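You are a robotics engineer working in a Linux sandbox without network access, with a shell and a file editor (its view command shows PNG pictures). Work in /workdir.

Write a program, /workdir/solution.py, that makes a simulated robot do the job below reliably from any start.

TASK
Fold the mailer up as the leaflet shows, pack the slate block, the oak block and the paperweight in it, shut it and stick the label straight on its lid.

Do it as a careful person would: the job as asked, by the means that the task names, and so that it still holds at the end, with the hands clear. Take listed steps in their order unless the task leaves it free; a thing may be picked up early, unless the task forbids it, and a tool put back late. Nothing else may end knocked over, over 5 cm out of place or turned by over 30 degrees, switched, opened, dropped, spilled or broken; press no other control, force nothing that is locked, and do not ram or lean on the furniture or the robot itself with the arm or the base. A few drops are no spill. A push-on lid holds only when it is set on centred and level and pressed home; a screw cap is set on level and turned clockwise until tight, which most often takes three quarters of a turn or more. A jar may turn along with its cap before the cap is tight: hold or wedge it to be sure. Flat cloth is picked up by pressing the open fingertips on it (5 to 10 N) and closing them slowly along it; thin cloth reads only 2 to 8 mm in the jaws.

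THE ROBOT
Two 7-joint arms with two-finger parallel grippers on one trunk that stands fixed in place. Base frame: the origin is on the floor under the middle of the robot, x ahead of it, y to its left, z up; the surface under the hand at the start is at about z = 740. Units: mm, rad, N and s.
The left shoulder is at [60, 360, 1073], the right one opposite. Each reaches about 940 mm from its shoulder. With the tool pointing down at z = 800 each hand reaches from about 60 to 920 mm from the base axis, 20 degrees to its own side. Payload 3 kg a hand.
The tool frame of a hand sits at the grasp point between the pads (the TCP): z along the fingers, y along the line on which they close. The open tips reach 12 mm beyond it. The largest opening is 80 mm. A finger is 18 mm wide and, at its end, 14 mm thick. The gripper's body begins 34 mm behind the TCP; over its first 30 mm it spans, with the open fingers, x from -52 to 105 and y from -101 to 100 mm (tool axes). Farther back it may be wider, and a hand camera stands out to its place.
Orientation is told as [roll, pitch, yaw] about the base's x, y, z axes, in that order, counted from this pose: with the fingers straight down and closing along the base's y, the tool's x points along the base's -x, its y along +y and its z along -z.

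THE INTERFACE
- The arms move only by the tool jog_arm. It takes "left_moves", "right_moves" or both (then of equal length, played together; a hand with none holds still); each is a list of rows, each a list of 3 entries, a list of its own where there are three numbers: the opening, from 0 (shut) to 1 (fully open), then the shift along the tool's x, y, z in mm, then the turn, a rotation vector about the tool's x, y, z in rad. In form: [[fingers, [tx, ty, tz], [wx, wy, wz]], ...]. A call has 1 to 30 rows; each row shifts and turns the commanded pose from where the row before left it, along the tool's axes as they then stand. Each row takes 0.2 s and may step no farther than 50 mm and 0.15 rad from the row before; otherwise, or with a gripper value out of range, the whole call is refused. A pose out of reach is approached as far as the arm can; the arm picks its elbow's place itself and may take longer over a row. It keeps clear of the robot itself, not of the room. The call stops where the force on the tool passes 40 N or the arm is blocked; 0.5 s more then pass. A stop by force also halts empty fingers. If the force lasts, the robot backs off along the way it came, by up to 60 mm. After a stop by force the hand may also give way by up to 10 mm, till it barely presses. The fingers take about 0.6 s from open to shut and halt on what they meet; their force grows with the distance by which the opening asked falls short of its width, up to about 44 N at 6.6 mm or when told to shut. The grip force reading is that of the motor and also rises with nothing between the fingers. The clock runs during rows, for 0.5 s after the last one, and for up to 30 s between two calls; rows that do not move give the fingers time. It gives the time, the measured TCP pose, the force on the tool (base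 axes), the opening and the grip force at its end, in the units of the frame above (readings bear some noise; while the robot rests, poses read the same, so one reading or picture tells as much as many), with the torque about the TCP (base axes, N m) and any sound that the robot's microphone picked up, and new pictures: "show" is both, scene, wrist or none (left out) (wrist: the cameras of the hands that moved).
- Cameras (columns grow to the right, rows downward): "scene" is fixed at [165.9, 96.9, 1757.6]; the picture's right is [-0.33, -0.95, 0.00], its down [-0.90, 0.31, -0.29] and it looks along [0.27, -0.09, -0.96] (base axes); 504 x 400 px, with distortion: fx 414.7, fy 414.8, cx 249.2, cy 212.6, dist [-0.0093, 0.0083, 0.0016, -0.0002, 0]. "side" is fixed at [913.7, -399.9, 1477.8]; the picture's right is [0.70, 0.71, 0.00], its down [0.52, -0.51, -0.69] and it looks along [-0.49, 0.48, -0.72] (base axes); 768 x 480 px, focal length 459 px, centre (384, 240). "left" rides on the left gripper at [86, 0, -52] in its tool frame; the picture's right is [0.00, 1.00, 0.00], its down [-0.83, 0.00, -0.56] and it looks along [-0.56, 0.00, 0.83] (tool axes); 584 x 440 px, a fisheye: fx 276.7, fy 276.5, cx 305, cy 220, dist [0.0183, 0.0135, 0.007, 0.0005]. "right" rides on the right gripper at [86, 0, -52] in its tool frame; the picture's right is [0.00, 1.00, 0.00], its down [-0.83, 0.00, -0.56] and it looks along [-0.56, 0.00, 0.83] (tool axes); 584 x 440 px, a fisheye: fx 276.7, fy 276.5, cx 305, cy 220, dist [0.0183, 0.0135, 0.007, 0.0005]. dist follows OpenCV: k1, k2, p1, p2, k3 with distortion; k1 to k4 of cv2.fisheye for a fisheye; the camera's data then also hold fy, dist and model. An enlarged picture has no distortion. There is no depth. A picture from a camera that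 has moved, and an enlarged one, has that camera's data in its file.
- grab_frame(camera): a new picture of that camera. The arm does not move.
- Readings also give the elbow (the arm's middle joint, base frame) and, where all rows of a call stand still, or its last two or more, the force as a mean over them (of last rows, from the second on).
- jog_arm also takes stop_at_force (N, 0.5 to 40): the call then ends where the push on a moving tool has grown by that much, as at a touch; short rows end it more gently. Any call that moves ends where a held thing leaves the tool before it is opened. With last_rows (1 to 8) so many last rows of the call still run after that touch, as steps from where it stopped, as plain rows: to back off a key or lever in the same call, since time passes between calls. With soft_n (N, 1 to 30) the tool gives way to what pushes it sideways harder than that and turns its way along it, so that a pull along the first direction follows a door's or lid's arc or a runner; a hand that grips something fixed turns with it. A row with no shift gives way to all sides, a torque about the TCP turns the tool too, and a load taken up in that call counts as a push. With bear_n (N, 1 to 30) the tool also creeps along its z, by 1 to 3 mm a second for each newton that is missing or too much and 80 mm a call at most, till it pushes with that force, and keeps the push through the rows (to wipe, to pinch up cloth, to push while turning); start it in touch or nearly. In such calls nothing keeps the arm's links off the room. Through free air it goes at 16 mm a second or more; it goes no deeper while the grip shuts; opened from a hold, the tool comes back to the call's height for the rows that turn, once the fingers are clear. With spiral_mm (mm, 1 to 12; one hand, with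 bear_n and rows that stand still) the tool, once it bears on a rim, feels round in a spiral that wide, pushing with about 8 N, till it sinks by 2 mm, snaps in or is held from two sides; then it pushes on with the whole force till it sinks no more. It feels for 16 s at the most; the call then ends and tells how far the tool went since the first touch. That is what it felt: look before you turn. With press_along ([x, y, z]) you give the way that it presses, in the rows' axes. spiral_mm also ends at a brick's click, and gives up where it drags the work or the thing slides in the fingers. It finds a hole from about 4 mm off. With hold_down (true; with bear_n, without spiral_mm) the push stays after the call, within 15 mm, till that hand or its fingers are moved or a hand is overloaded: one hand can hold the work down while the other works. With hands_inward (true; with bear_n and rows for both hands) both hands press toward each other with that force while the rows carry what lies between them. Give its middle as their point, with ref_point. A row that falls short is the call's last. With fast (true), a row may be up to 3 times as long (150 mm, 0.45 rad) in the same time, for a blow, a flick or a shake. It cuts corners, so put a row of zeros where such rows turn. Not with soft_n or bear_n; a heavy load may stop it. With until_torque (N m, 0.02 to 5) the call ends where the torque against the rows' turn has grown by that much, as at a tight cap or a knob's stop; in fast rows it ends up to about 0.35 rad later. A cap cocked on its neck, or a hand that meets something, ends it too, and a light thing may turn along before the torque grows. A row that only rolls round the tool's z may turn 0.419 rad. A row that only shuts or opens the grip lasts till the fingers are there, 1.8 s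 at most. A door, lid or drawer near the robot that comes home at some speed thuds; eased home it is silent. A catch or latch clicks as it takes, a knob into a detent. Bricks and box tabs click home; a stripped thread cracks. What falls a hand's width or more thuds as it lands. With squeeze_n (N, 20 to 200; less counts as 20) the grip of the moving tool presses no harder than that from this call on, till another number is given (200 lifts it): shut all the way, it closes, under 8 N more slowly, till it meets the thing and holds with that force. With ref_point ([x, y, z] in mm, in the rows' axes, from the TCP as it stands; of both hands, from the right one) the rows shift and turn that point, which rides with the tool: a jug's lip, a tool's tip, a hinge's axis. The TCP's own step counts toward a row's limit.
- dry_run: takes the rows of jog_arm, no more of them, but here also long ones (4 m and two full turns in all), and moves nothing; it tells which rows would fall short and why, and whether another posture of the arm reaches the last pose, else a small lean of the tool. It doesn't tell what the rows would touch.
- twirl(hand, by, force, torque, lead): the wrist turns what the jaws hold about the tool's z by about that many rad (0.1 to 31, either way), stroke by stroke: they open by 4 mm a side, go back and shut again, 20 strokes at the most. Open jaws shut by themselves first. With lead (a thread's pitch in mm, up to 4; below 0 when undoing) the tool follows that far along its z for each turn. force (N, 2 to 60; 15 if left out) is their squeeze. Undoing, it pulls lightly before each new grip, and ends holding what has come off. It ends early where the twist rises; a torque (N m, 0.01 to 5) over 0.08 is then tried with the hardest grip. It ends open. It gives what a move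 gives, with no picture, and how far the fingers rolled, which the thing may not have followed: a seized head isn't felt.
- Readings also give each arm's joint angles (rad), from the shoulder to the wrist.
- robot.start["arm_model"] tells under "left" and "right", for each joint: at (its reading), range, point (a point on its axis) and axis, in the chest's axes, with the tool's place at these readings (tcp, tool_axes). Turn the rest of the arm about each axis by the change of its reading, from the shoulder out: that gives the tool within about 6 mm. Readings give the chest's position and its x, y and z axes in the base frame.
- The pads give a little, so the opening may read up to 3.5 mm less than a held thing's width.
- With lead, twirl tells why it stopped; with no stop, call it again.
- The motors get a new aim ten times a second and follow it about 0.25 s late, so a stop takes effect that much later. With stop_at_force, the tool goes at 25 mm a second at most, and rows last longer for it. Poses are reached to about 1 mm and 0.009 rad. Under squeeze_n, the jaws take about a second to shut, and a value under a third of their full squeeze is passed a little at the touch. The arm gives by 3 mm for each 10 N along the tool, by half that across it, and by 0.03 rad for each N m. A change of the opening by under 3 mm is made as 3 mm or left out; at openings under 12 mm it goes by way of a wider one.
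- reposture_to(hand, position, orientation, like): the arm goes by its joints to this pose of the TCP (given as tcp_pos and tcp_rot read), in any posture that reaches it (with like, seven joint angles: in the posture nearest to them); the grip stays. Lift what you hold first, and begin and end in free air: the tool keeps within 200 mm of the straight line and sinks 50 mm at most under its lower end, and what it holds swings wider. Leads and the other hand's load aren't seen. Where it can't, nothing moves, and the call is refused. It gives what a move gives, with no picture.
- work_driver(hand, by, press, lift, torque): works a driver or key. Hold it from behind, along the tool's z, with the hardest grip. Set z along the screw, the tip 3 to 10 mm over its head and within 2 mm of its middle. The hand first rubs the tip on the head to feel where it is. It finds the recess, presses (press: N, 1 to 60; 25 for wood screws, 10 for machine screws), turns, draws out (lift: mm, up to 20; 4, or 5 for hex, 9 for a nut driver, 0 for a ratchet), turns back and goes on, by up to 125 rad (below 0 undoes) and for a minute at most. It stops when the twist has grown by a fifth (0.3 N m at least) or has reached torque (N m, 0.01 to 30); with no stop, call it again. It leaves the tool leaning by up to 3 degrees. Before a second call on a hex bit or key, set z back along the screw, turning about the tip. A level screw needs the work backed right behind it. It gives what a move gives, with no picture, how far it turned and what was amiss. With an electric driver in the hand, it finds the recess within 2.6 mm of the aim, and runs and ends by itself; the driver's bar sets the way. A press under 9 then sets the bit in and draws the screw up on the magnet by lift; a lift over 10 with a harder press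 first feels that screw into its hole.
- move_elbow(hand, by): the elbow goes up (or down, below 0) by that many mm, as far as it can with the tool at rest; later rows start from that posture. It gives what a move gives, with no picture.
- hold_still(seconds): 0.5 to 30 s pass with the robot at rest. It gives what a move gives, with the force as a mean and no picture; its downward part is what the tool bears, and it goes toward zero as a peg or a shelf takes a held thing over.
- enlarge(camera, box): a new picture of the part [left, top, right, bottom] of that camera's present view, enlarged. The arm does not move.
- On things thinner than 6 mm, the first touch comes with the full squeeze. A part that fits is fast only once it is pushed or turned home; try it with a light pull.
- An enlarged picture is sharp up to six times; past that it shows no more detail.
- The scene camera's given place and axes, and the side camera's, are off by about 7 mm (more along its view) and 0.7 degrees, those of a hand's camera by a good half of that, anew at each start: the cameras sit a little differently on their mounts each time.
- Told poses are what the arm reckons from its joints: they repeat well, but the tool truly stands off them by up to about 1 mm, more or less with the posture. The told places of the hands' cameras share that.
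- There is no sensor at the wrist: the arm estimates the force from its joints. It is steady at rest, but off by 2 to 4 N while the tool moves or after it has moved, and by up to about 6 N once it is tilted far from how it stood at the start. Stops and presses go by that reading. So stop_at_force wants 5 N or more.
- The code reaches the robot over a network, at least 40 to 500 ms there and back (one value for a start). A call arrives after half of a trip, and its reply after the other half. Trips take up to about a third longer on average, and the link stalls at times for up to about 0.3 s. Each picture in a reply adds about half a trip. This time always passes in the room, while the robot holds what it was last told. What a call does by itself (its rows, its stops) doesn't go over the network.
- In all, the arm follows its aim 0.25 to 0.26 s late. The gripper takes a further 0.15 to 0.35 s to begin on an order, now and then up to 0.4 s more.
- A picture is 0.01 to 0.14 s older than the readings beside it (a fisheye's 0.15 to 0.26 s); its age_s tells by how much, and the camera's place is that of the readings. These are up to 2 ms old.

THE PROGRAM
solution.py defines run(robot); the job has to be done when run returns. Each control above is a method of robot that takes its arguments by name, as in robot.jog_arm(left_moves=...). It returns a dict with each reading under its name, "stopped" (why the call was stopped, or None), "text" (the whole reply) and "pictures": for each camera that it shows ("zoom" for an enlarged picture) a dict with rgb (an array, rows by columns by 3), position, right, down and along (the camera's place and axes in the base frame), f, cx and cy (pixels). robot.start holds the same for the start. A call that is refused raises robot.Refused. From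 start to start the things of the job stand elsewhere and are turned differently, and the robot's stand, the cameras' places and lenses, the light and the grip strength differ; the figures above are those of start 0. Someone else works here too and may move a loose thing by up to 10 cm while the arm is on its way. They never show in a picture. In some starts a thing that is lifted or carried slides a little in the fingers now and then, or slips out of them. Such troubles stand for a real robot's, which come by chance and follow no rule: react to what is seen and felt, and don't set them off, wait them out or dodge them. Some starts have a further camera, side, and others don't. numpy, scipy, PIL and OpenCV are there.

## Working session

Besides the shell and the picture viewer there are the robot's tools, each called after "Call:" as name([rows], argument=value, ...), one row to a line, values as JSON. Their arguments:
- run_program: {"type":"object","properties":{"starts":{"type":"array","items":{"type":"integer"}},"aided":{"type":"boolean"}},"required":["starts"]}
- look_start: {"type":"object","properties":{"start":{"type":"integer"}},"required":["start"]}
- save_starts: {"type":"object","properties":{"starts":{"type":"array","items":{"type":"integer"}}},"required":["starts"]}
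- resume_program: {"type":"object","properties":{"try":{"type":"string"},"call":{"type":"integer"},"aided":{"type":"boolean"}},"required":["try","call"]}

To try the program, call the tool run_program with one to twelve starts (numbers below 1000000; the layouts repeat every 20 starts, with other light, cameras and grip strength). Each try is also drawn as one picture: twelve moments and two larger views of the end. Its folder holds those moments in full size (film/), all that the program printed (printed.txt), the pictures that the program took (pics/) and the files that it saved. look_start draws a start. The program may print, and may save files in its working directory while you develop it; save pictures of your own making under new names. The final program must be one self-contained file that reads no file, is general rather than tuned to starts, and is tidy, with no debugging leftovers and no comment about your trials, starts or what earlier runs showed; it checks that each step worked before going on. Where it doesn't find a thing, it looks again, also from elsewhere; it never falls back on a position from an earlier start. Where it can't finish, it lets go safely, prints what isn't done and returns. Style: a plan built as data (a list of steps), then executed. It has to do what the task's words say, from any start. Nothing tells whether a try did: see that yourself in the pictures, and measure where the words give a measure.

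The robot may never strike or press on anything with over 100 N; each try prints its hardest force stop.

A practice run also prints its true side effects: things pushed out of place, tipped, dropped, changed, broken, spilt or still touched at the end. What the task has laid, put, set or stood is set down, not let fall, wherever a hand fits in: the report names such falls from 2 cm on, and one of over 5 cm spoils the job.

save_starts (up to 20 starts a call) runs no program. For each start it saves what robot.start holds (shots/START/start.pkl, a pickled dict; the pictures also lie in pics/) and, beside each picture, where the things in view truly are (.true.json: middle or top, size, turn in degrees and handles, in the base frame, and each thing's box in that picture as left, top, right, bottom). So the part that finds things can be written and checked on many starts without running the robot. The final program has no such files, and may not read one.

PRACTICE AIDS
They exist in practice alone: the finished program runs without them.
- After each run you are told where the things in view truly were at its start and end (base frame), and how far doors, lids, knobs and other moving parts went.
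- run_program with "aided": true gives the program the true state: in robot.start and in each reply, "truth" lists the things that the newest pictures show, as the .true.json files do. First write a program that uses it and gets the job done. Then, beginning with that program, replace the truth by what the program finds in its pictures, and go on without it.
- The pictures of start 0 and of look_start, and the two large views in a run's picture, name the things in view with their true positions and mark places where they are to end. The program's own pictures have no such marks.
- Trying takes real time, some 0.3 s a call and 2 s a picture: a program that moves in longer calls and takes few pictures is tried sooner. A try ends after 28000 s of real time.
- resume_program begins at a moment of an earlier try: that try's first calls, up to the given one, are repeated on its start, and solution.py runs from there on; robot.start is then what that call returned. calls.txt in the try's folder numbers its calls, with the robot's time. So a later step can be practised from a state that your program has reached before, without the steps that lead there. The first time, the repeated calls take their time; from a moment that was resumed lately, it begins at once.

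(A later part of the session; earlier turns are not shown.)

```bash
cd /workdir; cat src/10_geo.py src/15_model.py
```

```text
from collections import Counter, namedtuple
from dataclasses import dataclass, replace
from functools import partial
from itertools import product

import cv2
import numpy as np
from scipy.optimize import least_squares
from scipy.spatial import cKDTree
from scipy.spatial.transform import Rotation

X, Y, Z = np.eye(3)
HANDS = ('left', 'right')
TABLE = 740.
FULL = 80.                      # the jaws' largest opening
DOWN = np.diag([-1., 1., -1.])  # the tool's axes at zero roll, pitch and yaw


class Setback(Exception):
    """A step did not do what it was meant to do."""


# ================================================================ geometry
# Lengths are in mm and angles in degrees. A pose is (position, tool axes, opening of the jaws).

def vec(*v):
    return np.array(v, float)


def unit(v):
    return np.asarray(v, float) / np.linalg.norm(v)


def cross_matrix(v):
    return np.array([[0, -v[2], v[1]], [v[2], 0, -v[0]], [-v[1], v[0], 0]])


def rot(axis, degrees):
    K, angle = cross_matrix(unit(axis)), np.radians(degrees)
    return np.eye(3) + np.sin(angle) * K + (1 - np.cos(angle)) * K @ K


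def wrapped(angle, period=360):
    return (angle + period / 2) % period - period / 2


def level_grid(xs, ys, z):
    return np.stack(np.broadcast_arrays(xs[:, None], ys[None], np.float64(TABLE + z)), -1)


def attitude(camera, lean=0., towards=0.):
    """Tool axes of a hand that points down with its camera at the bearing `camera`, and then has
    its wrist leant by `lean` towards the bearing `towards` (counted from x to y)."""
    return rot(rot(Z, towards) @ Y, lean) @ rot(Z, camera + 180) @ DOWN


def shifted(pose, x=0., y=0., z=0.):
    return pose[0] + vec(x, y, z), pose[1], pose[2]


def backed(pose, distance):
    return pose[0] - distance * pose[1][:, 2], pose[1], pose[2]


def opened(pose, opening):
    return pose[0], pose[1], opening


def mirrored(pose):
    return pose[0] * (-1, 1, 1), np.diag([-1, 1, 1]) @ pose[1] @ np.diag([1, -1, 1]), pose[2]


class Place:
    """Where a thing stands on the table. With side = -1, poses in its frame are mirrored in x."""

    def __init__(self, x, y, yaw, side=1, lean=0):
        self.x, self.y, self.yaw, self.side = x, y, yaw, side
        self.origin, self.axes = vec(x, y, TABLE), rot(Z, yaw) @ rot(X, -lean) * (side, 1, 1)

    def seen_from(self, side):
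        return Place(self.x, self.y, self.yaw, side)

    def points(self, local):
        return self.origin + np.asarray(local) @ self.axes.T

    def local(self, points):
        return (np.asarray(points) - self.origin) @ self.axes

    def pose(self, local):
        return self.points(local[0]), self.axes @ local[1] * (1, self.side, 1), local[2]

    def local_pose(self, pose):
        return self.local(pose[0]), self.axes.T @ pose[1] * (1, self.side, 1), pose[2]

    def towards(self, other, share):
        return Place(self.x + share * (other.x - self.x), self.y + share * (other.y - self.y),
                     self.yaw + share * self.turn_to(other), self.side)

    def distance(self, other):
        return np.hypot(other.x - self.x, other.y - self.y)

    def turn_to(self, other, period=360):
        return wrapped(other.yaw - self.yaw, period)


BASE = Place(0, 0, 0)


# ---------------------------------------------------------------- the fingers

def finger_towards(R, direction):
    return 1 if R[:, 1] @ direction > 0 else -1


def support(R, points, push):
    """How far ahead, along `push`, the foremost of these points of the tool lies."""
    return (np.array(points, float) @ R.T @ push).max() * push


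def tip_at(point, push, R, opening=0., finger=0):
    """The pose whose fingertip (+1 or -1; 0 for both) pushes on a face at `point`."""
    ys = (finger * opening / 2, finger * (opening / 2 + 14)) if finger else (-opening / 2 - 14, opening / 2 + 14)
    corners = np.array([(x, y, 12.) for x in (-8.7, 8.7) for y in ys])
    middle = corners.mean(0)
    return point - support(R, corners - middle, push) - R @ middle, R, opening


# ---------------------------------------------------------------- the mailer
# Its frame: x along the long walls, y towards the lid, z up from the table.

BOARD = 3.
FRONT_EDGE, LID_EDGE, TUCK_EDGE, FLAP_EDGE = -118.3, 218., 280., 232.5


def make_panels():
    """name: (parent, a point on the crease, the crease's axis, the outline on the flat blank)"""
    def whole(*half):
        return list(half) + [(-x, y) for x, y in half[::-1]]

    panels = {
        'floor': (None, (0, 0), X, whole((93.3, -51.5), (93.3, 51.5))),
        'front': ('floor', (0, -51.5), -X, whole((90, -51.5), (90, -118.3), (11, -118.3), (9, -112.5), (4, -108.3))),
        'back': ('floor', (0, 51.5), X, whole((90, 51.5), (90, 118.3))),
        'lid': ('back', (0, 118.3), X, whole((82, 118.3), (82, 218))),
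        'tuck': ('lid', (0, 218), X, whole((77.5, 218), (77.5, 260), (74, 270), (62, 279), (53, 280))),
    }
    ear = [(90, 54.7), (132.5, 54.7), (137.5, 59.5), (137.5, 100), (112, 115), (90, 115.5)]
    wing = [(82, 121), (96, 126), (108, 132), (119, 141), (130, 153), (140, 165.5), (140, 192), (82, 213)]
    for s in (1, -1):
        for name, parent, crease, outline in (
                ('front ear', 'front', 90, [(x, -y) for x, y in ear]),
                ('back ear', 'back', 90, ear),
                ('outer', 'floor', 93.3, [(93.3, -53), (160.3, -53), (160.3, 53), (93.3, 53)]),
                ('rim', ('outer', s), 160.3, [(160.3, -50), (167.1, -50), (167.1, 50), (160.3, 50)]),
                ('inner', ('rim', s), 167.1, [(167.1, -48.5), (232.5, -45.3), (232.5, 45.3), (167.1, 48.5)]),
                ('wing', 'lid', 82, wing)):
            panels[name, s] = (parent, (s * crease, 0), -s * Y, [(s * x, y) for x, y in outline])
    return panels


PANELS = make_panels()


def panel_frame(name, angles):
    """(R, t) that takes points of the flat blank on this panel to where they are once folded."""
    parent, point, axis, _ = PANELS[name]
    if parent is None:
        return np.eye(3), np.zeros(3)
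    R, t = panel_frame(parent, angles)
    if not angles.get(name):
        return R, t
    turn, pivot = rot(axis, angles[name]), vec(*point, BOARD / 2)
    return R @ turn, t + R @ (pivot - turn @ pivot)


def on_panel(name, angles, x, y, z=0.):
    R, t = panel_frame(name, angles)
    return t + R @ vec(x, y, z)


def panel_normal(name, angles):
    return panel_frame(name, angles)[0][:, 2]


def along_outline(outline, spacing):
    corners = np.array(outline, float)
    return np.vstack([np.linspace(a, b, 1 + int(np.linalg.norm(b - a) / spacing), endpoint=False)
                      for a, b in zip(corners, np.roll(corners, -1, 0))])


def mailer_points(angles):
    """A coarse cloud of points on the mailer, in its own frame."""
    clouds = []
    for name, (_, _, _, outline) in PANELS.items():
        R, t = panel_frame(name, angles)
        flat = along_outline(outline, 35)
        flat = np.vstack([flat, (flat[::2] + flat.mean(0)) / 2])
        clouds.append(np.c_[flat, np.full(len(flat), BOARD / 2)] @ R.T + t)
    return np.vstack(clouds)


def mirrored_angles(angles, side):
    return {(name[0], name[1] * side) if isinstance(name, tuple) else name: angle for name, angle in angles.items()}


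# ---------------------------------------------------------------- the other things

BLOCKS = {'slate block': (70, 34, 16), 'oak block': (56, 44, 16), 'paperweight': (52, 40, 18)}
LABEL_WIDTH, LABEL_LENGTH, FEEDER_TOP = 60., 85., 75.
TABLE_WIDTH, LEAFLET_LEAN = 895., 27.


def rectangle(length, width):
    return np.array([(1, 1), (-1, 1), (-1, -1), (1, -1)]) * (length / 2, width / 2)


def block_box(name, place):
    length, width, height = BLOCKS[name]
    return place, (-length / 2, -width / 2, 0), (length / 2, width / 2, height)


@dataclass
class World:
    """What is known of the table and of the things on it."""
    mailer: Place
    angles: dict        # how far each panel is folded
    blocks: dict        # the places of those that are not yet packed
    feeder: Place       # of the label on it, whose free end points along -y
    edge: float         # x of the table's near edge
    bench: float        # y of the edge of the bench on the right
    leaflet: Place      # of the middle of its foot, in the plane of the leaning sheet
    latched: tuple = ()     # the ends at which a tab has clicked home
    labelled: bool = False

    def folded(self, angles):
        return replace(self, angles={**self.angles, **angles})

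    def with_latched(self, end):
        return replace(self, latched=(*self.latched, end))

    def locked(self, end):
        return end in self.latched and self.angles['outer', end] > 75

    def fixtures(self):
        """Boxes round the wall, the bench and what stands on it, the leaflet and the feeder."""
        far = 2000
        return [(BASE, (-far, self.bench + TABLE_WIDTH, -far), (far, far, far)),
                (BASE, (self.edge - 20, -far, -far), (far, self.bench, 125)),
                (BASE, (self.edge + 380, -far, 0), (far, self.bench - 20, 240)),
                (self.leaflet, (-235, -12, 0), (235, 200, 315)),
                (self.feeder, (-60, -18, 0), (60, 100, FEEDER_TOP))]


# ================================================================ a model of the arms and the room

class Linkage:
    """Kinematics of one arm, for many postures (rows of joint angles) at a time."""

    # Balls that cover the hand, in the tool's frame: x, y, z and radius.
    HAND = np.array([(0, 0, z, 46) for z in (-245, -210, -175, -140)]
                    + [(0, y, -62, 28) for y in np.linspace(-75, 75, 7)]
                    + [(93, 0, -60, 20), (74, 0, -73, 14), (54, 0, -87, 14), (-32, 0, -62, 22)]
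                    + [(0, y, z, 14) for y in (-47, 47) for z in (-2, -22)], float)
    SHOULDERS = np.array([(0, y, -88, 34) for y in (-72, -40, 40, 72)], float)

    def __init__(self, start, hand):
        model, chest = start['arm_model'][hand], vec(*start['chest position'])
        self.at, self.range = np.array(model['at']), np.array(model['range'])
        self.points = np.array(model['point']) + chest
        self.axes = np.array([unit(axis) for axis in model['axis']])
        self.crosses = [cross_matrix(axis) for axis in self.axes]
        self.tcp, self.tool = np.array(model['tcp']) + chest, np.array(model['tool_axes']).T
        self.handedness = 1 if hand == 'right' else -1
        self.rest = vec(0, -.3, 0, 2.55, 0, .87, 0)
        self.seeds = np.random.default_rng(0).uniform([-2, -1.2, -2.4, 1.2, -2, 0, -3], [2, 1.2, 2.4, 2.8, 2, 2.4, 1.5], (70, 7))

    def forward(self, q):
        R, t = np.tile(np.eye(3), (len(q), 1, 1)), np.zeros((len(q), 3))
        points, axes = np.empty((2, len(q), 7, 3))
        sines, cosines = np.sin(q - self.at)[:, :, None, None], np.cos(q - self.at)[:, :, None, None]
        for i, K in enumerate(self.crosses):
            points[:, i], axes[:, i] = R @ self.points[i] + t, R @ self.axes[i]
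            R = R @ (np.eye(3) + sines[:, i] * K + (1 - cosines[:, i]) * (K @ K))
            t = points[:, i] - R @ self.points[i]
        return R @ self.tcp + t, R @ self.tool, points, axes

    @staticmethod
    def jacobian(tcp, points, axes):
        return np.concatenate([np.cross(axes, tcp[:, None] - points) / 300, axes], 2)

    def agility(self, q):
        """How far the postures are from singular ones, near which the arm may swing unforeseeably."""
        tcp, _, points, axes = self.forward(q)
        J = self.jacobian(tcp, points, axes)
        return np.sqrt(abs(np.linalg.eigvalsh(J.transpose(0, 2, 1) @ J)[:, 0]))

    def follow(self, q, p, R, rounds=2):
        """The postures after the least change that takes the tool to a pose, and how far they miss it."""
        for _ in range(rounds):
            tcp, tool, points, axes = self.forward(q)
            error = np.c_[(p - tcp) / 300, Rotation.from_matrix(R @ tool.transpose(0, 2, 1)).as_rotvec()]
            J = self.jacobian(tcp, points, axes)
            change = (J @ np.linalg.solve(J.transpose(0, 2, 1) @ J + 1e-3 * np.eye(6), error[:, :, None]))[:, :, 0]
            q = q + change / np.maximum(1, abs(change).max(1, keepdims=True) / .5)
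        return q, 300 * np.linalg.norm(error, axis=1)

    def postures(self, p, R, known):
        """Postures of many kinds that reach a pose, the one next to `known` first."""
        q = np.vstack([known, self.rest, self.seeds])
        for _ in range(18):
            q, miss = self.follow(np.clip(q, *self.range.T), p, R, 1)
        found = []
        for candidate in q[(miss < 2) & (self.slack(q) > .05)]:
            if all(abs(candidate - other).max() > .25 for other in found):
                found.append(candidate)
        return np.array(found).reshape(-1, 7)

    def slack(self, q):
        """How far the joints are from their ends, and the elbow from being straight (rad)."""
        return np.minimum(np.minimum(q - self.range[:, 0], self.range[:, 1] - q).min(-1), q[..., 3] - .55)

    def balls(self, q):
        """Balls (x, y, z, radius) that cover the arm: 7 on its pillar and upper arm, 17 on the forearm, then the hand."""
        tcp, tool, points, axes = self.forward(q)
        shoulder, elbow, wrist, hub = points[:, 1], points[:, 3], points[:, 4], self.handedness * axes[:, 5]
        back = axes[:, 4] * np.sign((axes[:, 4] * (elbow - wrist)).sum(1, keepdims=True))
        rods = [(shoulder - 280 * Z, shoulder, 75, 4), (.7 * shoulder + .3 * points[:, 2], points[:, 2], 62, 3),
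                (elbow - 55 * axes[:, 3], elbow + 55 * axes[:, 3], 58, 3), (wrist + 210 * back, elbow, 60, 4),
                (wrist + 90 * hub + 30 * back, wrist + 50 * hub + 200 * back, 36, 5),
                (wrist, wrist + 80 * hub, 52, 3), (wrist, tcp - 207 * tool[:, :, 2], 48, 2)]
        centres = [np.linspace(a, b, count, axis=1) for a, b, _, count in rods]
        centres.append(tcp[:, None] + self.HAND[:, :3] @ tool.transpose(0, 2, 1))
        radii = np.r_[np.repeat([rod[2] for rod in rods], [rod[3] for rod in rods]), self.HAND[:, 3]]
        return np.dstack([np.concatenate(centres, 1), np.broadcast_to(radii, (len(q), len(radii)))])


UPPER_ARM, FOREARM, ARM, HAND = slice(0, 7), slice(7, 24), slice(0, 24), slice(24, None)


def as_balls(points):
    return np.c_[points, np.zeros(len(points))]


def gap(a, b):
    """The least gap between two sets of balls, for each posture."""
    a, b = (np.float32(balls - (500, 0, 900, 0)) for balls in (a, b))
    p, q = a[..., :3], np.swapaxes(b[..., :3], -1, -2)
    squares = (p * p).sum(-1, keepdims=True) + (q * q).sum(-2, keepdims=True) - 2 * p @ q
    return (np.sqrt(abs(squares)) - a[..., :, None, 3] - b[..., None, :, 3]).min((-1, -2))


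def gap_between_arms(a, b):
    """How near the hands come to each other is settled by the poses, so it is left out."""
    return np.minimum(gap(a[..., ARM, :], b), gap(a[..., HAND, :], b[..., ARM, :]))


def clearance(balls, boxes):
    """The least gap between balls and upright boxes (place, lower corner, upper corner)."""
    least = np.full(balls.shape[:-2], 999.)
    for place, lower, upper in boxes:
        local = place.local(balls[..., :3])
        beyond = np.maximum(np.subtract(lower, local), local - upper)
        outside = np.linalg.norm(np.maximum(beyond, 0), axis=-1) + np.minimum(beyond.max(-1), 0)
        least = np.minimum(least, (outside - balls[..., 3]).min(-1))
    return least


def cloud_clearance(balls, cloud):
    gaps = np.full(balls.shape[:-1], 999.)
    near = np.linalg.norm(np.maximum(np.maximum(cloud.mins - balls[..., :3], balls[..., :3] - cloud.maxes), 0), axis=-1) < 130
    gaps[near] = cloud.query(balls[near][:, :3])[0] - balls[near][:, 3]
    return gaps.min(-1)
```

```bash
cd /workdir; cat src/20_steps.py src/25_arms.py src/30_vision.py
```

```text
# ================================================================ the steps that plans are made of

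Within = namedtuple('Within', 'place')              # the poses of the next steps are in this frame
Aloof = namedtuple('Aloof', 'place')                # the same, for steps in which the hands keep off the mailer
Reach = namedtuple('Reach', 'hand pose height')     # up to that height, across in a chosen posture, and down
Move = namedtuple('Move', 'paths speed options')    # {hand: poses} in step, at `speed` mm a row
Touch = namedtuple('Touch', 'hand pose')            # feels for the height of what lies under the pose
Press = namedtuple('Press', 'hand force')           # after a Touch, pushes with this force vector
Wait = namedtuple('Wait', 'seconds')
Call = namedtuple('Call', 'function')               # function(job) senses, corrects or raises Setback
PutBack = namedtuple('PutBack', 'hand steps')       # from here on, how this hand sets its load down after a setback


def move(hand, poses, speed, **options):
    return Move({hand: poses if isinstance(poses, list) else [poses]}, speed, options)


def raised_to(pose, height):
    return vec(*pose[0][:2], max(pose[0][2], TABLE + height)), pose[1], pose[2]


def in_step(now, paths, length, angle):
    """Cuts the paths of one hand or both into rows: a list of {hand: pose}."""
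    rows, now = [], {hand: now[hand] for hand in paths}
    for i in range(max(map(len, paths.values()))):
        goals = {hand: path[min(i, len(path) - 1)] for hand, path in paths.items()}
        twists = {hand: Rotation.from_matrix(now[hand][1].T @ goal[1]).as_rotvec() for hand, goal in goals.items()}
        count = max(max(np.linalg.norm(goals[hand][0] - now[hand][0]) / length, np.linalg.norm(twists[hand]) / angle)
                    for hand in goals)
        count = max(1, int(np.ceil(count - 1e-6)))
        for share in np.arange(1, count + 1) / count:
            rows.append({hand: (now[hand][0] + share * (goal[0] - now[hand][0]),
                                now[hand][1] @ Rotation.from_rotvec(share * twists[hand]).as_matrix(), goal[2])
                         for hand, goal in goals.items()})
        now = goals
    return rows


class Rehearsal:
    """Plays steps on the model of the arms. Chooses the posture in which each Reach arrives, and
    tells the least margin (mm) that is then kept to the room, the other arm and the joints' ends."""

    ENOUGH = 45.

    def __init__(self, steps, aims):
        self.frames, self.legs = [dict(aims)], [[hand, None, 0] for hand in HANDS]
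        self.aloof, place, now = set(), Within(BASE), dict(aims)
        for index, step in enumerate(steps):
            first = len(self.frames)
            if isinstance(step, (Within, Aloof)):
                place = step
            elif isinstance(step, Move):
                self.play(now, {hand: [place.place.pose(pose) for pose in path] for hand, path in step.paths.items()})
            elif isinstance(step, Touch):
                self.play(now, {step.hand: [place.place.pose(step.pose)]})
            elif isinstance(step, Reach):
                goal = place.place.pose(step.pose)
                self.play(now, {step.hand: [raised_to(now[step.hand], step.height)]})
                self.frames.append(dict(now))
                now[step.hand], first = raised_to(goal, step.height), len(self.frames)
                self.legs.append([step.hand, index, first])
                self.frames.append(dict(now))
                self.play(now, {step.hand: [goal]})
            if isinstance(place, Aloof):
                self.aloof |= {id(pose) for frame in self.frames[first:] for pose in frame.values()}
        self.frames.append(dict(now))

    def play(self, now, paths):
        for row in in_step(now, paths, 50, .2):
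            now.update(row)
            last = self.frames[-1]
            if any(np.linalg.norm(now[h][0] - last[h][0]) > 22 or abs(now[h][1] - last[h][1]).max() > .1 for h in row):
                self.frames.append(dict(now))

    def hand_balls(self):
        """Balls that cover all the room which the hands take up on their way, and which of them are to keep off the mailer."""
        poses = {id(pose): pose for hand, index, first in self.legs if index is not None for pose in self.poses_of(hand, first)}
        swept = []
        for p, R, opening in poses.values():
            balls = np.vstack([Linkage.SHOULDERS, Linkage.HAND])
            balls[-4:, 1] *= (opening / 2 + 7) / 47
            swept.append(np.c_[p + balls[:, :3] @ R.T, balls[:, 3]])
        return np.vstack(swept), np.repeat([key in self.aloof for key in poses], len(swept[0]))

    def poses_of(self, hand, first):
        end = min([start for h, _, start in self.legs if h == hand and start > first] + [len(self.frames)])
        return [frame[hand] for frame in self.frames[first:end]]

    @staticmethod
    def own_margin(linkage, q, boxes, cloud, with_hand=False):
        balls = linkage.balls(q.reshape(-1, 7)).reshape(*q.shape[:-1], -1, 4)
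        outer = balls[..., FOREARM.start:, :] if with_hand else balls[..., FOREARM, :]
        margins = [200 * linkage.slack(q), clearance(outer, boxes), cloud_clearance(outer, cloud),
                   (outer[..., 2] - outer[..., 3]).min(-1) - TABLE,
                   gap(balls[..., UPPER_ARM, :], balls[..., FOREARM.stop - 5:, :]) - 20]
        return np.min(margins, (0, 1)), balls

    def try_leg(self, linkage, starts, poses, boxes, cloud):
        """The best few of these postures: their margins, and their joints and balls at each pose."""
        q, track, strain, last = starts, [], np.zeros(len(starts)), None
        for pose in poses:
            if pose is not last:
                after, miss = linkage.follow(q, *pose[:2])
                strain = np.maximum(strain, np.maximum(abs(after - q).max(1) / .7, miss / 25))
                q, last = after, pose
                track.append(q)
        margins, balls = self.own_margin(linkage, np.array(track), boxes, cloud)
        agility = linkage.agility(np.vstack(track)).reshape(len(track), -1).min(0)
        margins = np.min([margins, 80 * (1 - strain), 300 * (agility - .07)], 0)
        times = np.cumsum([a is not b for a, b in zip(poses, [None] + poses)]) - 1
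        best = np.argsort(abs(starts - linkage.rest)[:, :6].sum(1) - np.minimum(margins, self.ENOUGH))[:12]
        return margins[best], np.array(track)[times][:, best], balls[times][:, best]

    def choose(self, linkages, joints, boxes, cloud, at_least=-np.inf):
        """Returns the margin, and the posture for each Reach by its place in the list of steps."""
        options, balls = [], {hand: np.zeros((len(self.frames), HAND.start + len(Linkage.HAND), 4)) for hand in HANDS}
        for hand, index, first in self.legs:
            poses, linkage = self.poses_of(hand, first), linkages[hand]
            starts = joints[hand][None] if index is None else linkage.postures(*poses[0][:2], joints[hand])
            if not len(starts):
                return -999., None
            options.append(self.try_leg(linkage, starts, poses, boxes, cloud))
            if index is not None and options[-1][0].max() < at_least:
                return options[-1][0].max(), None
            balls[hand][first:first + len(poses)] = options[-1][2][:, 0]
        for _ in range(2):
            least, postures, now = np.inf, {}, dict(joints)
            for (hand, index, first), (margins, track, swept) in zip(self.legs, options):
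                other = balls[HANDS[hand == 'left']][first:first + len(track), None]
                margins, effort = np.minimum(margins, gap_between_arms(swept, other).min(0) - 15), 0
                if index is not None:
                    way = np.linspace(now[hand], track[0], 7)
                    free, passing = self.own_margin(linkages[hand], way[1:-1], boxes, cloud, with_hand=True)
                    tcps = linkages[hand].forward(way.reshape(-1, 7))[0].reshape(7, -1, 3)
                    astray = np.linalg.norm(tcps - np.linspace(tcps[0], tcps[-1], 7), axis=2).max(0)
                    margins = np.min([margins, free, gap(passing, other[:1]).min(0) - 15, 220 - astray], 0)
                    effort = abs(track[0] - now[hand]).sum(1) + abs(track[0] - linkages[hand].rest)[:, :6].sum(1)
                best = np.argmax(np.minimum(margins, self.ENOUGH) - effort)
                postures[index], now[hand] = track[0, best], track[-1, best]
                balls[hand][first:first + len(track)] = swept[:, best]
                if index is not None or len(track) > 1 and abs(track[-1] - track[0]).max() > .3:
                    least = min(least, margins[best])
        return least, postures


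# ================================================================ moving the arms

class Arms:
    """Moves the hands through poses given in the base frame, and keeps the latest readings."""

    def __init__(self, robot):
        self.robot, self.last = robot, robot.start
        self.aim = {hand: (*self.pose(hand), FULL if self.width(hand) > 78 else self.width(hand)) for hand in HANDS}
        self.heard = ''

    def pose(self, hand):
        return vec(*self.last[hand + '_tcp_pos']), Rotation.from_euler('xyz', self.last[hand + '_tcp_rot']).as_matrix() @ DOWN

    def push(self, hand):
        return -vec(*self.last[hand + '_wrist_force'])

    def width(self, hand):
        return self.last[hand + '_gripper_width']

    def holds(self, hand):
        return self.aim[hand][2] == 0 and self.width(hand) > .8

    def joints(self):
        return {hand: vec(*self.last[hand + '_joint angles']) for hand in HANDS}

    def call(self, name, **arguments):
        try:
            self.last = {**self.last, **getattr(self.robot, name)(**arguments)}
        except self.robot.Refused as refusal:
            raise Setback(f'{name} was refused: {refusal}')
        self.heard += ' '.join(line for line in self.last['text'].split('\n') if 'heard' in line)

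    def take_pose_as_aim(self, *hands):
        for hand in hands:
            self.aim[hand] = (*self.pose(hand), self.aim[hand][2])

    def go(self, paths, speed=45., turn=.145, **options):
        """Plays the paths. Returns whether a touch that was asked for ended them."""
        rows = in_step(self.aim, paths, speed, turn)
        while rows:
            moves = {hand + '_moves': [] for hand in paths}
            for row in rows[:30]:
                for hand, (p, R, opening) in row.items():
                    start, axes, _ = self.aim[hand]
                    moves[hand + '_moves'].append([float(np.clip(opening / FULL, 0, 1)), (axes.T @ (p - start)).tolist(),
                                                   Rotation.from_matrix(axes.T @ R).as_rotvec().tolist()])
                self.aim.update(row)
            self.call('jog_arm', **moves, **options)
            stop = self.last['stopped']
            if stop or 'out of reach' in self.last['text']:
                self.take_pose_as_aim(*paths)
                if stop and 'as much as was asked' in stop:
                    return True
                if not stop or 'left the tool' not in stop:
                    raise Setback(stop or 'a pose was out of reach')
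                if not all(path[-1][2] == 0 for path in paths.values()):
                    return self.go({hand: path[-1:] for hand, path in paths.items()}, speed, turn, **options)
                raise Setback('the jaws lost what they held')
            rows = rows[30:]
        return False

    def swing(self, hand, pose, posture):
        """Goes by the joints to a pose in free air."""
        angles = Rotation.from_matrix(pose[1] @ DOWN).as_euler('xyz')
        self.call('reposture_to', hand=hand, position=pose[0].tolist(), orientation=angles.tolist(), like=posture.tolist())
        if self.last['stopped'] or np.linalg.norm(self.pose(hand)[0] - pose[0]) > 5:
            self.take_pose_as_aim(hand)
            raise Setback(self.last['stopped'] or 'a pose was not reached')
        self.aim[hand] = (*pose[:2], self.aim[hand][2])


# ================================================================ pictures

class View:
    """A picture and its camera. `error` (shift in mm, turn in degrees, both in the camera's axes) corrects the told place."""

    def __init__(self, camera, picture, robot, error=np.zeros(6)):
        self.camera, self.rgb = camera, np.float32(picture['rgb'])
        self.told = vec(*picture['position']), np.array([picture[axis] for axis in ('right', 'down', 'along')]).T
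        self.focal, self.centre = vec(picture['f'], picture.get('fy', picture['f'])), vec(picture['cx'], picture['cy'])
        self.fisheye, self.dist = 'fish' in str(picture.get('model')), np.zeros(5) if picture.get('dist') is None else vec(*picture['dist'])
        self.correct(error)
        self.free = self.not_covered(robot)

    def correct(self, error):
        position, axes = self.told
        self.position, self.axes = position + axes @ error[:3], axes @ Rotation.from_rotvec(error[3:], degrees=True).as_matrix()

    def project(self, points):
        """The pixels of these points; far outside the picture for those that lie behind the camera."""
        local = (np.asarray(points) - self.position) @ self.axes
        plane, k = local[..., :2] / np.maximum(local[..., 2:], 1e-3), self.dist
        squared = (plane ** 2).sum(-1, keepdims=True) + 1e-12
        if self.fisheye:
            angle = np.arctan(np.sqrt(squared))
            plane = plane * angle * np.polyval([*k[::-1], 1], angle ** 2) / np.sqrt(squared)
        else:
            tangential, near = vec(k[3], k[2]), np.minimum(squared, 1.2)
            plane = plane * (np.polyval([k[4], k[1], k[0], 1], near) + 2 * np.clip(plane @ tangential, -1, 1)[..., None]) + near * tangential
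        return np.clip(plane * self.focal + self.centre, -2000, 2000)

    def not_covered(self, robot):
        """Which pixels are not hidden by the arms, given as {hand: balls}."""
        free = np.ones(self.rgb.shape[:2], np.uint8)
        for hand, balls in robot.items():
            if hand == self.camera:
                free[int(self.centre[1]) + 66:] = 0
                continue
            for ball, pixel in zip(balls, self.project(balls[:, :3])):
                ray = ball[:3] - self.position
                if ray @ self.axes[:, 2] > 40:
                    depth = .8 * np.linalg.norm(ray) if self.fisheye else ray @ self.axes[:, 2]
                    cv2.circle(free, tuple(map(int, pixel)), int(self.focal[0] * (ball[3] + 16) / depth), 0, -1)
        return free

    def sample(self, image, points, outside=0.):
        return self.at_pixels(image, self.project(points), outside)

    @staticmethod
    def at_pixels(image, pixels, outside=0.):
        grid = np.float32(pixels if pixels.ndim == 3 else pixels[None])
        values = cv2.remap(np.float32(image), grid, None, cv2.INTER_LINEAR, borderValue=(outside,) * 3)
        return values if pixels.ndim == 3 else values[0]

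    def from_above(self, xs, ys, z=0.):
        """The colours on a level grid, and NaN where it is hidden."""
        grid = level_grid(xs, ys, z)
        return np.where(self.sample(self.free, grid)[..., None] > .99, self.sample(self.rgb, grid), np.nan)


# ================================================================ finding the room

def table_edge(views, xs, ys, axis):
    """Where, along x or y, the dark gap beside the table gives way to its top."""
    steps = []
    for view in views:
        blue = np.moveaxis(np.log(view.from_above(xs, ys)[..., 2] + 10), axis, 0)
        steps.append(np.clip(blue[4:] - blue[:-4], -.6, .6))
    steps = np.hstack(steps)
    seen = np.isfinite(steps).sum(1)
    return (xs, ys)[axis][2 + np.argmax(np.nansum(steps, 1) / np.maximum(seen, .5 * seen.max()))]
```

```bash
cd /workdir; cat src/40_folds.py
```

```text
# ================================================================ plans for folding
# Each is written for the working hand at the mailer's +x end; the other end is its mirror image.

LOW, HIGH = 150., 300.          # heights for crossing over the flat blank and over the upright lid


def grip(hand, pose, least=.8, most=6.):
    """Shuts the jaws and makes sure that something of the right thickness is in them."""
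    def check(job):
        if not least <= job.arms.width(hand) <= most:
            raise Setback(f'the {hand} jaws shut to {job.arms.width(hand):.0f} mm')
    return [move(hand, opened(pose, 0), 10, squeeze_n=200), Call(check)]


def bear_down(hand, pose, force, forward=0.):
    return [Touch(hand, pose), Press(hand, vec(0, -forward, -force))]


def let_up(hand, pose):
    return move(hand, shifted(pose, z=14), 4)


# ---------------------------------------------------------------- the front wall

def floor_hold(x, turn):
    return tip_at(vec(x, 28, BOARD), -Z, attitude(turn - 90, 33, turn + 90), FULL)


def loosen_front(angles, holder, worker, turn, force=14.):
    """Lifts the front wall's edge off the table by the friction of a pad's corner, till the crease gives."""
    R = attitude(-65)
    corner = R @ vec(np.sign(R[1, 0]) * 8.6, finger_towards(R, -Y) * FULL / 2, 12)

    def edge(wall, overlap, z=.4):
        return on_panel('front', {'front': wall}, 78, FRONT_EDGE + overlap) - corner + z * Z, R, FULL

    def bear_on_edge(job):
        before = job.push(worker)
        job.move({worker: [edge(0, 6)]}, 1.5)
        job.offset[worker] += np.clip((force - (job.push(worker) - before) @ Y) / 1.3, -1, 10) * Y

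    hold, on_floor = floor_hold(30, turn), tip_at(vec(40, -25, BOARD), -Z, R, FULL)
    return [Reach(worker, shifted(on_floor, z=7), LOW), Touch(worker, on_floor),
            move(worker, [shifted(on_floor, z=30), edge(0, -10, 30), edge(0, -10, 3)], 25),
            Reach(holder, shifted(hold, z=7), LOW), *bear_down(holder, hold, 24, 5),
            move(worker, [edge(0, -8), edge(0, -3)], 3), Call(bear_on_edge), move(worker, edge(0, 6), 1.5),
            move(worker, [edge(wall, 6) for wall in (8, 12, 20, 24, 28, 32, 36, 40)], 3),
            move(worker, [edge(30, 4), edge(20, 2), edge(14, -3), edge(14, -20), edge(14, -20, 30)], 4),
            let_up(holder, hold)]


def raise_front(angles, holder, worker, turn, skew):
    """Gets a fingertip under the loosened wall and folds it far enough over that it springs back upright."""
    def behind(wall, overlap=None):
        R = attitude(skew * np.interp(wall, [90, 141], [25, 12]) - 90, 8, -90)
        frame = panel_frame('front', {'front': wall})[0]
        edge = on_panel('front', {'front': wall}, 80 if skew > 0 else np.interp(wall, [40, 100], [35, 72]), FRONT_EDGE)
        overlap = np.interp(wall, [30, 70, 90], [6, 4, 1.5]) if overlap is None else overlap
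        depth, push, finger = np.interp(wall, [8, 14, 40, 80], [5, 8, 8, 12]), frame[:, 2], finger_towards(R, -X)
        if R[:, 2] @ push >= 0:
            return tip_at(edge + depth * frame[:, 1] + overlap * push, push, R, FULL, finger)
        across = unit(np.cross(R[:, 2], np.cross(-frame[:, 1], push)))
        return tip_at(edge + depth * R[:, 2] + overlap * across, across, R, FULL, finger)

    hold = floor_hold(-40, turn)
    return [Reach(holder, shifted(hold, z=7), LOW), Reach(worker, shifted(behind(8, -10), z=6), LOW),
            *bear_down(holder, hold, 20), move(worker, [behind(8, -10), behind(8)], 3),
            move(worker, [behind(wall) for wall in (14, 22, 30)], 4), move(worker, [behind(wall) for wall in (40, 50, 60)], 6),
            move(worker, [behind(wall) for wall in range(70, 131, 10)], 10), move(worker, behind(143), 4), Wait(8),
            move(worker, [behind(wall) for wall in range(125, 64, -15)]
                 + [shifted(behind(65), y=-10), shifted(behind(65), y=-10, z=60)], 14),
            let_up(holder, hold)]


def front_pinch(angles, x=-52, lean=25, depth=18):
    """The jaws astride the front wall, clear of the work at the +x end."""
    return (on_panel('front', angles, x, FRONT_EDGE + depth, BOARD / 2),
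            rot(X, 90 - angles['front']) @ attitude(180, lean, 180), 50)


def take_front(hand, pinch, height):
    before = shifted(pinch, y=-15)
    return [Reach(hand, backed(before, 50), height), move(hand, [before, pinch], 15), *grip(hand, pinch)]


def leave_front(hand, pinch):
    before = shifted(pinch, y=-15)
    return [move(hand, pinch, 10), move(hand, [before, backed(before, 55)], 20)]


def tilted(pinch, angle, lift):
    """The pinch that tips the whole mailer up about the foot of its front wall."""
    foot, turn = vec(0, -51.5, BOARD / 2), rot(X, angle)
    return foot + turn @ (pinch[0] - foot) + lift * Z, turn @ pinch[1], 0


def tip_up(hand, pinch, *tilts):
    return [PutBack(hand, [move(hand, opened(pinch, 0), 10, turn=.07)]),
            move(hand, [tilted(pinch, *tilt) for tilt in tilts], 15, turn=.1)]


def slide(world, side, holder, way):
    """Draws the mailer over the table by its front wall, through these places."""
    pinch = front_pinch(world.angles)
    path = [BASE.local_pose(place.seen_from(side).pose(shifted(opened(pinch, 0), z=2))) for place in way]
    return [Within(world.mailer.seen_from(side)), *take_front(holder, pinch, HIGH if world.angles['back'] > 20 else LOW),
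            Within(BASE), move(holder, path, 15, turn=.07),
            Within(way[-1].seen_from(side)), move(holder, opened(pinch, 0), 4), *leave_front(holder, pinch)]


# ---------------------------------------------------------------- the back wall

def raise_back(angles, holder, worker):
    """Tips the blank up to get a finger under the tuck, then swings the back wall over by that long lever."""
    def lever(wall, bend=1., out=0):
        R = attitude(-90, np.interp(wall, [15, 60, 120], [56, 50, 40]), 0)
        chain, finger = {'back': wall, 'lid': 10 * bend, 'tuck': 2 * bend}, finger_towards(R, X)
        edge = on_panel('tuck', chain, 77.5 + out - np.interp(wall, [60, 110], [0, 6]), np.interp(wall, [30, 70, 120], [245, 258, 250]))
        corners = list(product((-8.7, 8.7), (0, finger * 14), (0, 22)))
        return edge - support(R, corners, panel_normal('tuck', chain)) - R @ vec(0, finger * FULL / 2, -10), R, FULL

    pinch = front_pinch(angles, -30, 0, 20)
    on_floor = tip_at(vec(-45, 0, BOARD), -Z, attitude(-90, 14, 90), 50)
    on_flap = tip_at(vec(-175, 0, BOARD), -Z, attitude(180, 20, 180), 66)
    return [*take_front(holder, pinch, LOW), *tip_up(holder, pinch, (5, 30), (42, 40)),
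            Reach(worker, lever(13, 0, 55), 170), move(worker, lever(13, 0), 15),
            move(holder, [tilted(pinch, 25, 25), tilted(pinch, 0, 0)], 15, turn=.1), *leave_front(holder, pinch),
            Reach(holder, shifted(on_floor, z=25), 130), move(holder, shifted(on_floor, z=7), 6), *bear_down(holder, on_floor, 16),
            move(worker, [lever(wall) for wall in (10, 16, 25, 35, 45, 55, 66)], 18),
            move(worker, [lever(50, .6), lever(38, .3), lever(28, .1)], 25), let_up(holder, on_floor),
            Reach(holder, shifted(on_flap, z=7), 130), *bear_down(holder, on_flap, 18),
            move(worker, [lever(wall, min(1, (wall - 20) / 40)) for wall in range(40, 131, 10)], 18),
            move(worker, lever(139), 8), Wait(8),
            move(worker, [lever(wall, (wall - 75) / 60) for wall in range(130, 70, -10)] + [lever(70, 0), lever(70, 0, 70)], 25),
            let_up(holder, on_flap)]


# ---------------------------------------------------------------- the side walls

def fold_ears(angles, holder, worker):
    """Hooks each ear part of the way in, then folds both over so that they spring back square."""
    def between(x, y, opening, turn=0):
        R = attitude(180 + turn, 54, turn)
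        return vec(x, y, 18) - 12 * R[:, 2], R, opening

    def hook(end, ear, radius, opening=0, turn=0):
        R, cos, sin = between(0, 0, 0, turn)[1], np.cos(np.radians(ear)), np.sin(np.radians(ear))
        point = vec(90 + radius * cos + 1.5 * sin, end * (52 - radius * sin + 1.5 * cos), 18)
        return tip_at(point, vec(-sin, -end * cos, 0), R, opening, finger_towards(R, end * Y) if opening else 0)

    def back(ear, radius):
        return hook(1, ear, radius, np.interp(ear, [0, 30, 50, 70], [66, 52, 36, 30]), np.interp(ear, [30, 90], [0, 22]))

    def front(ear, radius):
        return hook(-1, ear, radius)

    pinch = front_pinch(angles)
    return [*take_front(holder, pinch, HIGH), Reach(worker, shifted(between(163, 27, 72), z=10), HIGH),
            move(worker, between(118, 27, 72), 15),
            move(worker, [back(*at) for at in ((0, 26), (30, 28), (50, 32), (70, 35), (92, 34))], 8),
            move(worker, [back(65, 37), back(40, 38), shifted(back(35, 38), x=40)], 15),
            move(worker, [shifted(front(0, 26), 45, -20), shifted(front(0, 26), y=-20)], 25),
            move(worker, [front(*at) for at in ((0, 26), (30, 28), (50, 30), (70, 32), (90, 30))], 8),
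            move(worker, [front(65, 32), front(38, 34), shifted(front(35, 34), x=35)], 15),
            move(worker, between(150, 2, 70), 20),
            *[move(worker, between(x, 0, opening), 8)
              for x, opening in ((118, 70), (112, 50), (100, 30), (85, 20), (72, 20), (72, 40), (69, 56))],
            Wait(8), move(worker, between(72, 0, 20), 10), move(worker, [between(135, 0, 20), shifted(between(175, 0, 20), z=60)], 15),
            *leave_front(holder, pinch)]


def side_angles(outer, rolled):
    rim = min(.55 * rolled, 90)
    return {('outer', 1): outer, ('rim', 1): rim, ('inner', 1): rolled - rim}


def raise_side(angles, holder, worker):
    """Lifts the mailer to get a pad under the side flap's end, and creases the outer wall upward."""
    def under(outer, bend=1., out=0):
        R, flap = attitude(-90, np.interp(outer, [30, 80], [40, 22]), 0), side_angles(outer, 14 * bend)
        edge = on_panel(('inner', 1), flap, FLAP_EDGE, -20) + out * X
        return (edge - support(R, [(0, 0, 0), (0, 0, 18)], panel_normal(('inner', 1), flap))
                - R @ vec(0, finger_towards(R, X) * FULL / 2, -6), R, FULL)

    pinch = front_pinch(angles)
    return [*take_front(holder, pinch, HIGH), *tip_up(holder, pinch, (20, 40)),
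            Reach(worker, under(10, 0, 40), HIGH), move(worker, under(10, 0), 15), move(holder, opened(pinch, 0), 10, turn=.07),
            move(worker, [under(12, .5)] + [under(outer) for outer in (18, 30, 45, 60, 80)], 12),
            move(worker, [under(60, .6), under(40, 0), under(30, 0), under(30, 0, 35), shifted(under(30, 0, 35), z=50)], 20),
            *leave_front(holder, pinch)]


def roll_side(angles, holder, worker):
    """Rolls the inner wall over the ears and presses its tab home. Until one side is locked the back wall
    leans outward, so the holding hand then keeps it upright by the tuck."""
    def rolling(outer, rolled):
        R, flap = attitude(-90, np.interp(rolled, [0, 90, 135], [20, 12, 0]), 0), side_angles(outer, rolled)
        push, finger = panel_normal(('inner', 1), flap), finger_towards(R, -X)
        if rolled < 20:
            return (on_panel(('inner', 1), flap, FLAP_EDGE, -22) - support(R, [(0, 0, 0), (0, -finger * 5.5, 22)], push)
                    - R @ vec(0, finger * 45.5, -10), R, 52)
        return tip_at(on_panel(('inner', 1), flap, 167.1 + np.interp(rolled, [20, 90, 135], [43, 47, 56]), -22), push, R, 52, finger)

    def cupping(outer, lean, opening):
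        """For a flap that is half rolled: one pad stands it up while the other finger comes over it."""
        R = attitude(-90, lean, 0)
        top = on_panel(('outer', 1), side_angles(outer, 0), 149, -22)
        return top - R @ vec(0, finger_towards(R, X) * opening / 2, 12), R, opening

    def astride(opening, x, z=41):
        return vec(x, -22, z), attitude(-90), opening

    def press_home(job):
        """The squeeze lays the wall flat, with its tab over the slot, and the palm pushes it in as the jaws part.
        A tab that digs into the floor on the way comes free when they ease off."""
        def squeeze(z):
            job.move({worker: [astride(0, 90, z)] * 4}, 5, {'squeeze_n': 200})
            return job.arms.width(worker) < 11

        def part(z, lower):
            job.move({worker: [astride(12, 90, between) for between in np.linspace(z, lower, 7)[1:]]}, 2)

        def bear(opening, z, force):
            while z > 18 and (tare - job.push(worker))[2] < (12 if 'click' in job.arms.heard else force):
                z -= 1.5
                job.move({worker: [astride(opening, 90, z)]}, 1, {'squeeze_n': 20})
            return z

        job.arms.heard, tare, pressed = '', job.push(worker), 0
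        for _ in range(6):
            if squeeze(39):
                part(39, 33)
                if 'click' not in job.arms.heard and squeeze(33):
                    z, pressed = bear(0, 33, 25), pressed + 1
                    part(z, z - .6)
                    bear(12, z - .6, 28)
                    job.wait(4)
                job.move({worker: [astride(12, 90)]}, 3)
            if 'click' in job.arms.heard or pressed > 1 and rolled > 150:
                job.world = job.world.with_latched(job.frame.side)
                return
            job.move({worker: [astride(job.arms.width(worker) + 5, 88)] * 3}, 5)
        raise Setback('the tab of the inner wall did not click home')

    def by_tuck(wall, opening=0, forward=0):
        return on_panel('tuck', {'back': wall}, -45, TUCK_EDGE - 20, BOARD / 2), rot(X, wall - 90 + forward) @ attitude(180), opening

    if angles['outer', -1] < 75:
        pinch, upright = by_tuck(angles['back'], 70, min(14, 90 - angles['back'])), shifted(by_tuck(88.5), z=-1)
        hold = [Reach(holder, backed(pinch, 40), HIGH), move(holder, pinch, 15), *grip(holder, pinch),
                move(holder, [by_tuck(wall) for wall in np.linspace(angles['back'], 82, 3)[1:]] + [upright], 10)]
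        let_go = [move(holder, opened(upright, 40), 10), move(holder, backed(opened(upright, 40), 50), 20)]
    else:
        hold, let_go = take_front(holder, front_pinch(angles), HIGH), leave_front(holder, front_pinch(angles))
    outer, rolled = angles['outer', 1], angles['rim', 1] + angles['inner', 1]
    if rolled > 150:
        roll = [Reach(worker, astride(52, 69.5, 100), HIGH)]
    elif rolled > 65:
        roll = [Reach(worker, shifted(cupping(outer - 12, 40, FULL), 60, 0, 50), HIGH), move(worker, cupping(outer - 12, 40, FULL), 12),
                move(worker, [cupping(wall, 40, FULL) for wall in np.linspace(outer, 90, 4)], 6),
                move(worker, [cupping(90, lean, opening) for lean, opening in ((40, 66), (40, 52), (25, 52), (10, 52))], 8),
                move(worker, rolling(90, 128), 8)]
    else:
        roll = [Reach(worker, shifted(rolling(38, 0), x=20), HIGH),
                move(worker, [rolling(*at) for at in ((38, 0), (50, 6), (70, 12), (90, 15), (90, 30), (90, 50))], 10),
                move(worker, [rolling(90, part) for part in (70, 90, 110, 128)], 8)]
    return [*hold, *roll, move(worker, [astride(opening, 95.5 - opening / 2) for opening in (52, 52, 42, 42, 32, 32, 22, 22)], 5),
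            Call(press_home), move(worker, [astride(24, 90)] * 2, 3), move(worker, astride(24, 90, 106), 15), *let_go]


# ---------------------------------------------------------------- the lid
# Nothing latches the lid: the spring of its wings and its tuck holds it, so these are creased no further than need be.

def lid_angles(lid, tuck=0, wing=0):
    return {'back': 90, 'lid': lid, 'tuck': tuck, ('wing', 1): wing}


def tuck_pinch(lid, tuck, opening=0, ahead=0):
    """The jaws astride the tuck's edge at the -x end, where turning it is mostly a roll of the wrist."""
    return (on_panel('tuck', lid_angles(lid, tuck), -58, LID_EDGE + 44, BOARD / 2),
            rot(X, lid + tuck + ahead) @ attitude(0, 70, 180), opening)


def take_tuck(hand, angles):
    pinch = tuck_pinch(angles['lid'], angles['tuck'], 60)
    return [Reach(hand, backed(pinch, 55), HIGH), move(hand, pinch, 15), *grip(hand, pinch)]


def leave_tuck(hand, lid, tuck):
    pinch = tuck_pinch(lid, tuck, 60)
    return [move(hand, opened(pinch, 0), 12, turn=.1), move(hand, pinch, 10), move(hand, backed(pinch, 70), 20)]


def crease_tuck(angles, holder, worker):
    """Here the holding hand is at the +x end."""
    pinch = mirrored(front_pinch(angles))
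    return [*take_front(holder, pinch, HIGH), *take_tuck(worker, angles),
            move(worker, [tuck_pinch(lid, tuck, ahead=3) for lid, tuck in ((-3, 12), (-6, 25), (-9, 45), (-11, 65), (-12, 86))], 12, turn=.1),
            Wait(6), *leave_tuck(worker, -2, 52), *leave_front(holder, pinch)]


def crease_lid(angles, worker):
    return [*take_tuck(worker, angles),
            move(worker, [tuck_pinch(lid, tuck) for lid, tuck in ((20, 28), (35, 22), (50, 20), (62, 20))], 12, turn=.1),
            Wait(8), move(worker, tuck_pinch(48, 30), 12, turn=.1), *leave_tuck(worker, 36, 42)]


def on_wing(wing, lid):
    R, bent = rot(X, .7 * lid) @ attitude(-90, 32, 0), lid_angles(lid, wing=wing)
    return tip_at(on_panel(('wing', 1), bent, 127, 177), panel_normal(('wing', 1), bent), R, FULL, finger_towards(R, -X))


def crease_wing(angles, holder, worker):
    lid = 14
    return [*take_tuck(holder, angles), move(holder, tuck_pinch(lid, 22), 12, turn=.1),
            Reach(worker, shifted(on_wing(-15, lid), 30, 0, 60), HIGH), move(worker, on_wing(-15, lid), 20),
            move(worker, [on_wing(wing, lid) for wing in (0, 20, 40, 60, 80, 92)], 8),
            move(worker, [on_wing(60, lid), on_wing(35, lid), shifted(on_wing(35, lid), 30, 0, 80)], 12),
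            *leave_tuck(holder, 28, 42)]


def put_wings_in(angles, holder, worker):
    """Both hands press the wings square and draw the lid down till the side walls have them."""
    def both(poses, speed):
        return Move({worker: poses, holder: [mirrored(pose) for pose in poses]}, speed, {'turn': .06})

    start = shifted(on_wing(25, angles['lid']), 20, 0, 50)
    return [Reach(worker, start, HIGH), Reach(holder, mirrored(start), HIGH), both([on_wing(25, angles['lid'])], 15),
            both([on_wing(*at) for at in ((55, 24), (75, 20), (95, 20), (95, 30), (95, 40), (70, 40))], 6),
            both([shifted(on_wing(70, 40), 25), shifted(on_wing(70, 40), 70, 0, 90)], 15)]


def shut_lid(angles, holder, worker):
    """Rolls the tuck down with one finger and shuts the lid with the other."""
    def on_tuck(lid, tuck, radius, back=0, opening=None):
        R, bent = rot(X, -back) @ attitude(0), lid_angles(lid, tuck)
        point = on_panel('tuck', bent, 22, LID_EDGE + radius)
        if opening is None:
            hinge, corner = on_panel('lid', bent, 0, 118.3), on_panel('lid', bent, 0, LID_EDGE)
            opening = np.interp(point[2], [hinge[2], corner[2]], [hinge[1], corner[1]]) - point[1]
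        return point - R @ vec(0, finger_towards(R, -Y) * opening / 2, 12), R, opening

    def on_lid(lid, spare):
        point = on_panel('lid', lid_angles(lid), 22, LID_EDGE - 48)
        opening = point[1] - on_panel('lid', lid_angles(lid), 0, LID_EDGE, BOARD / 2)[1] + BOARD / 2 + spare
        return point + vec(0, -opening / 2, 12), attitude(0), opening

    start = on_tuck(angles['lid'], min(angles['tuck'] - 8, 60), 46, 15, 78)
    rolling = ((40, 55, 46, 10, 78), (42, 70, 46, 5, 78), (44, 85, 46, 0, 78), (46, 100, 46, 0, 78), (48, 113, 44), (55, 113, 36), (62, 112, 28))
    closing = ((66, 8), (72, 12), (80, 14), (86, 16), (90, 16))
    R = attitude(180, 22, 180)
    rim = vec(-96.5, 7, 69.5) - 12 * R[:, 2], R, 56
    return [Reach(holder, backed(rim, 30), HIGH), move(holder, shifted(rim, z=6), 8), *bear_down(holder, rim, 14),
            Reach(worker, shifted(start, z=30), HIGH), move(worker, start, 10),
            *[move(worker, [on_tuck(*at)] * 2, 5) for at in rolling], *[move(worker, [on_lid(*at)] * 2, 4) for at in closing],
            move(worker, shifted(on_lid(90, 16), z=-6), 2), Wait(10), move(worker, shifted(on_lid(90, 16), z=6), 3),
            move(worker, shifted(on_lid(90, 16), z=60), 15), move(holder, backed(rim, 14), 4), move(holder, backed(rim, 50), 15)]
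```

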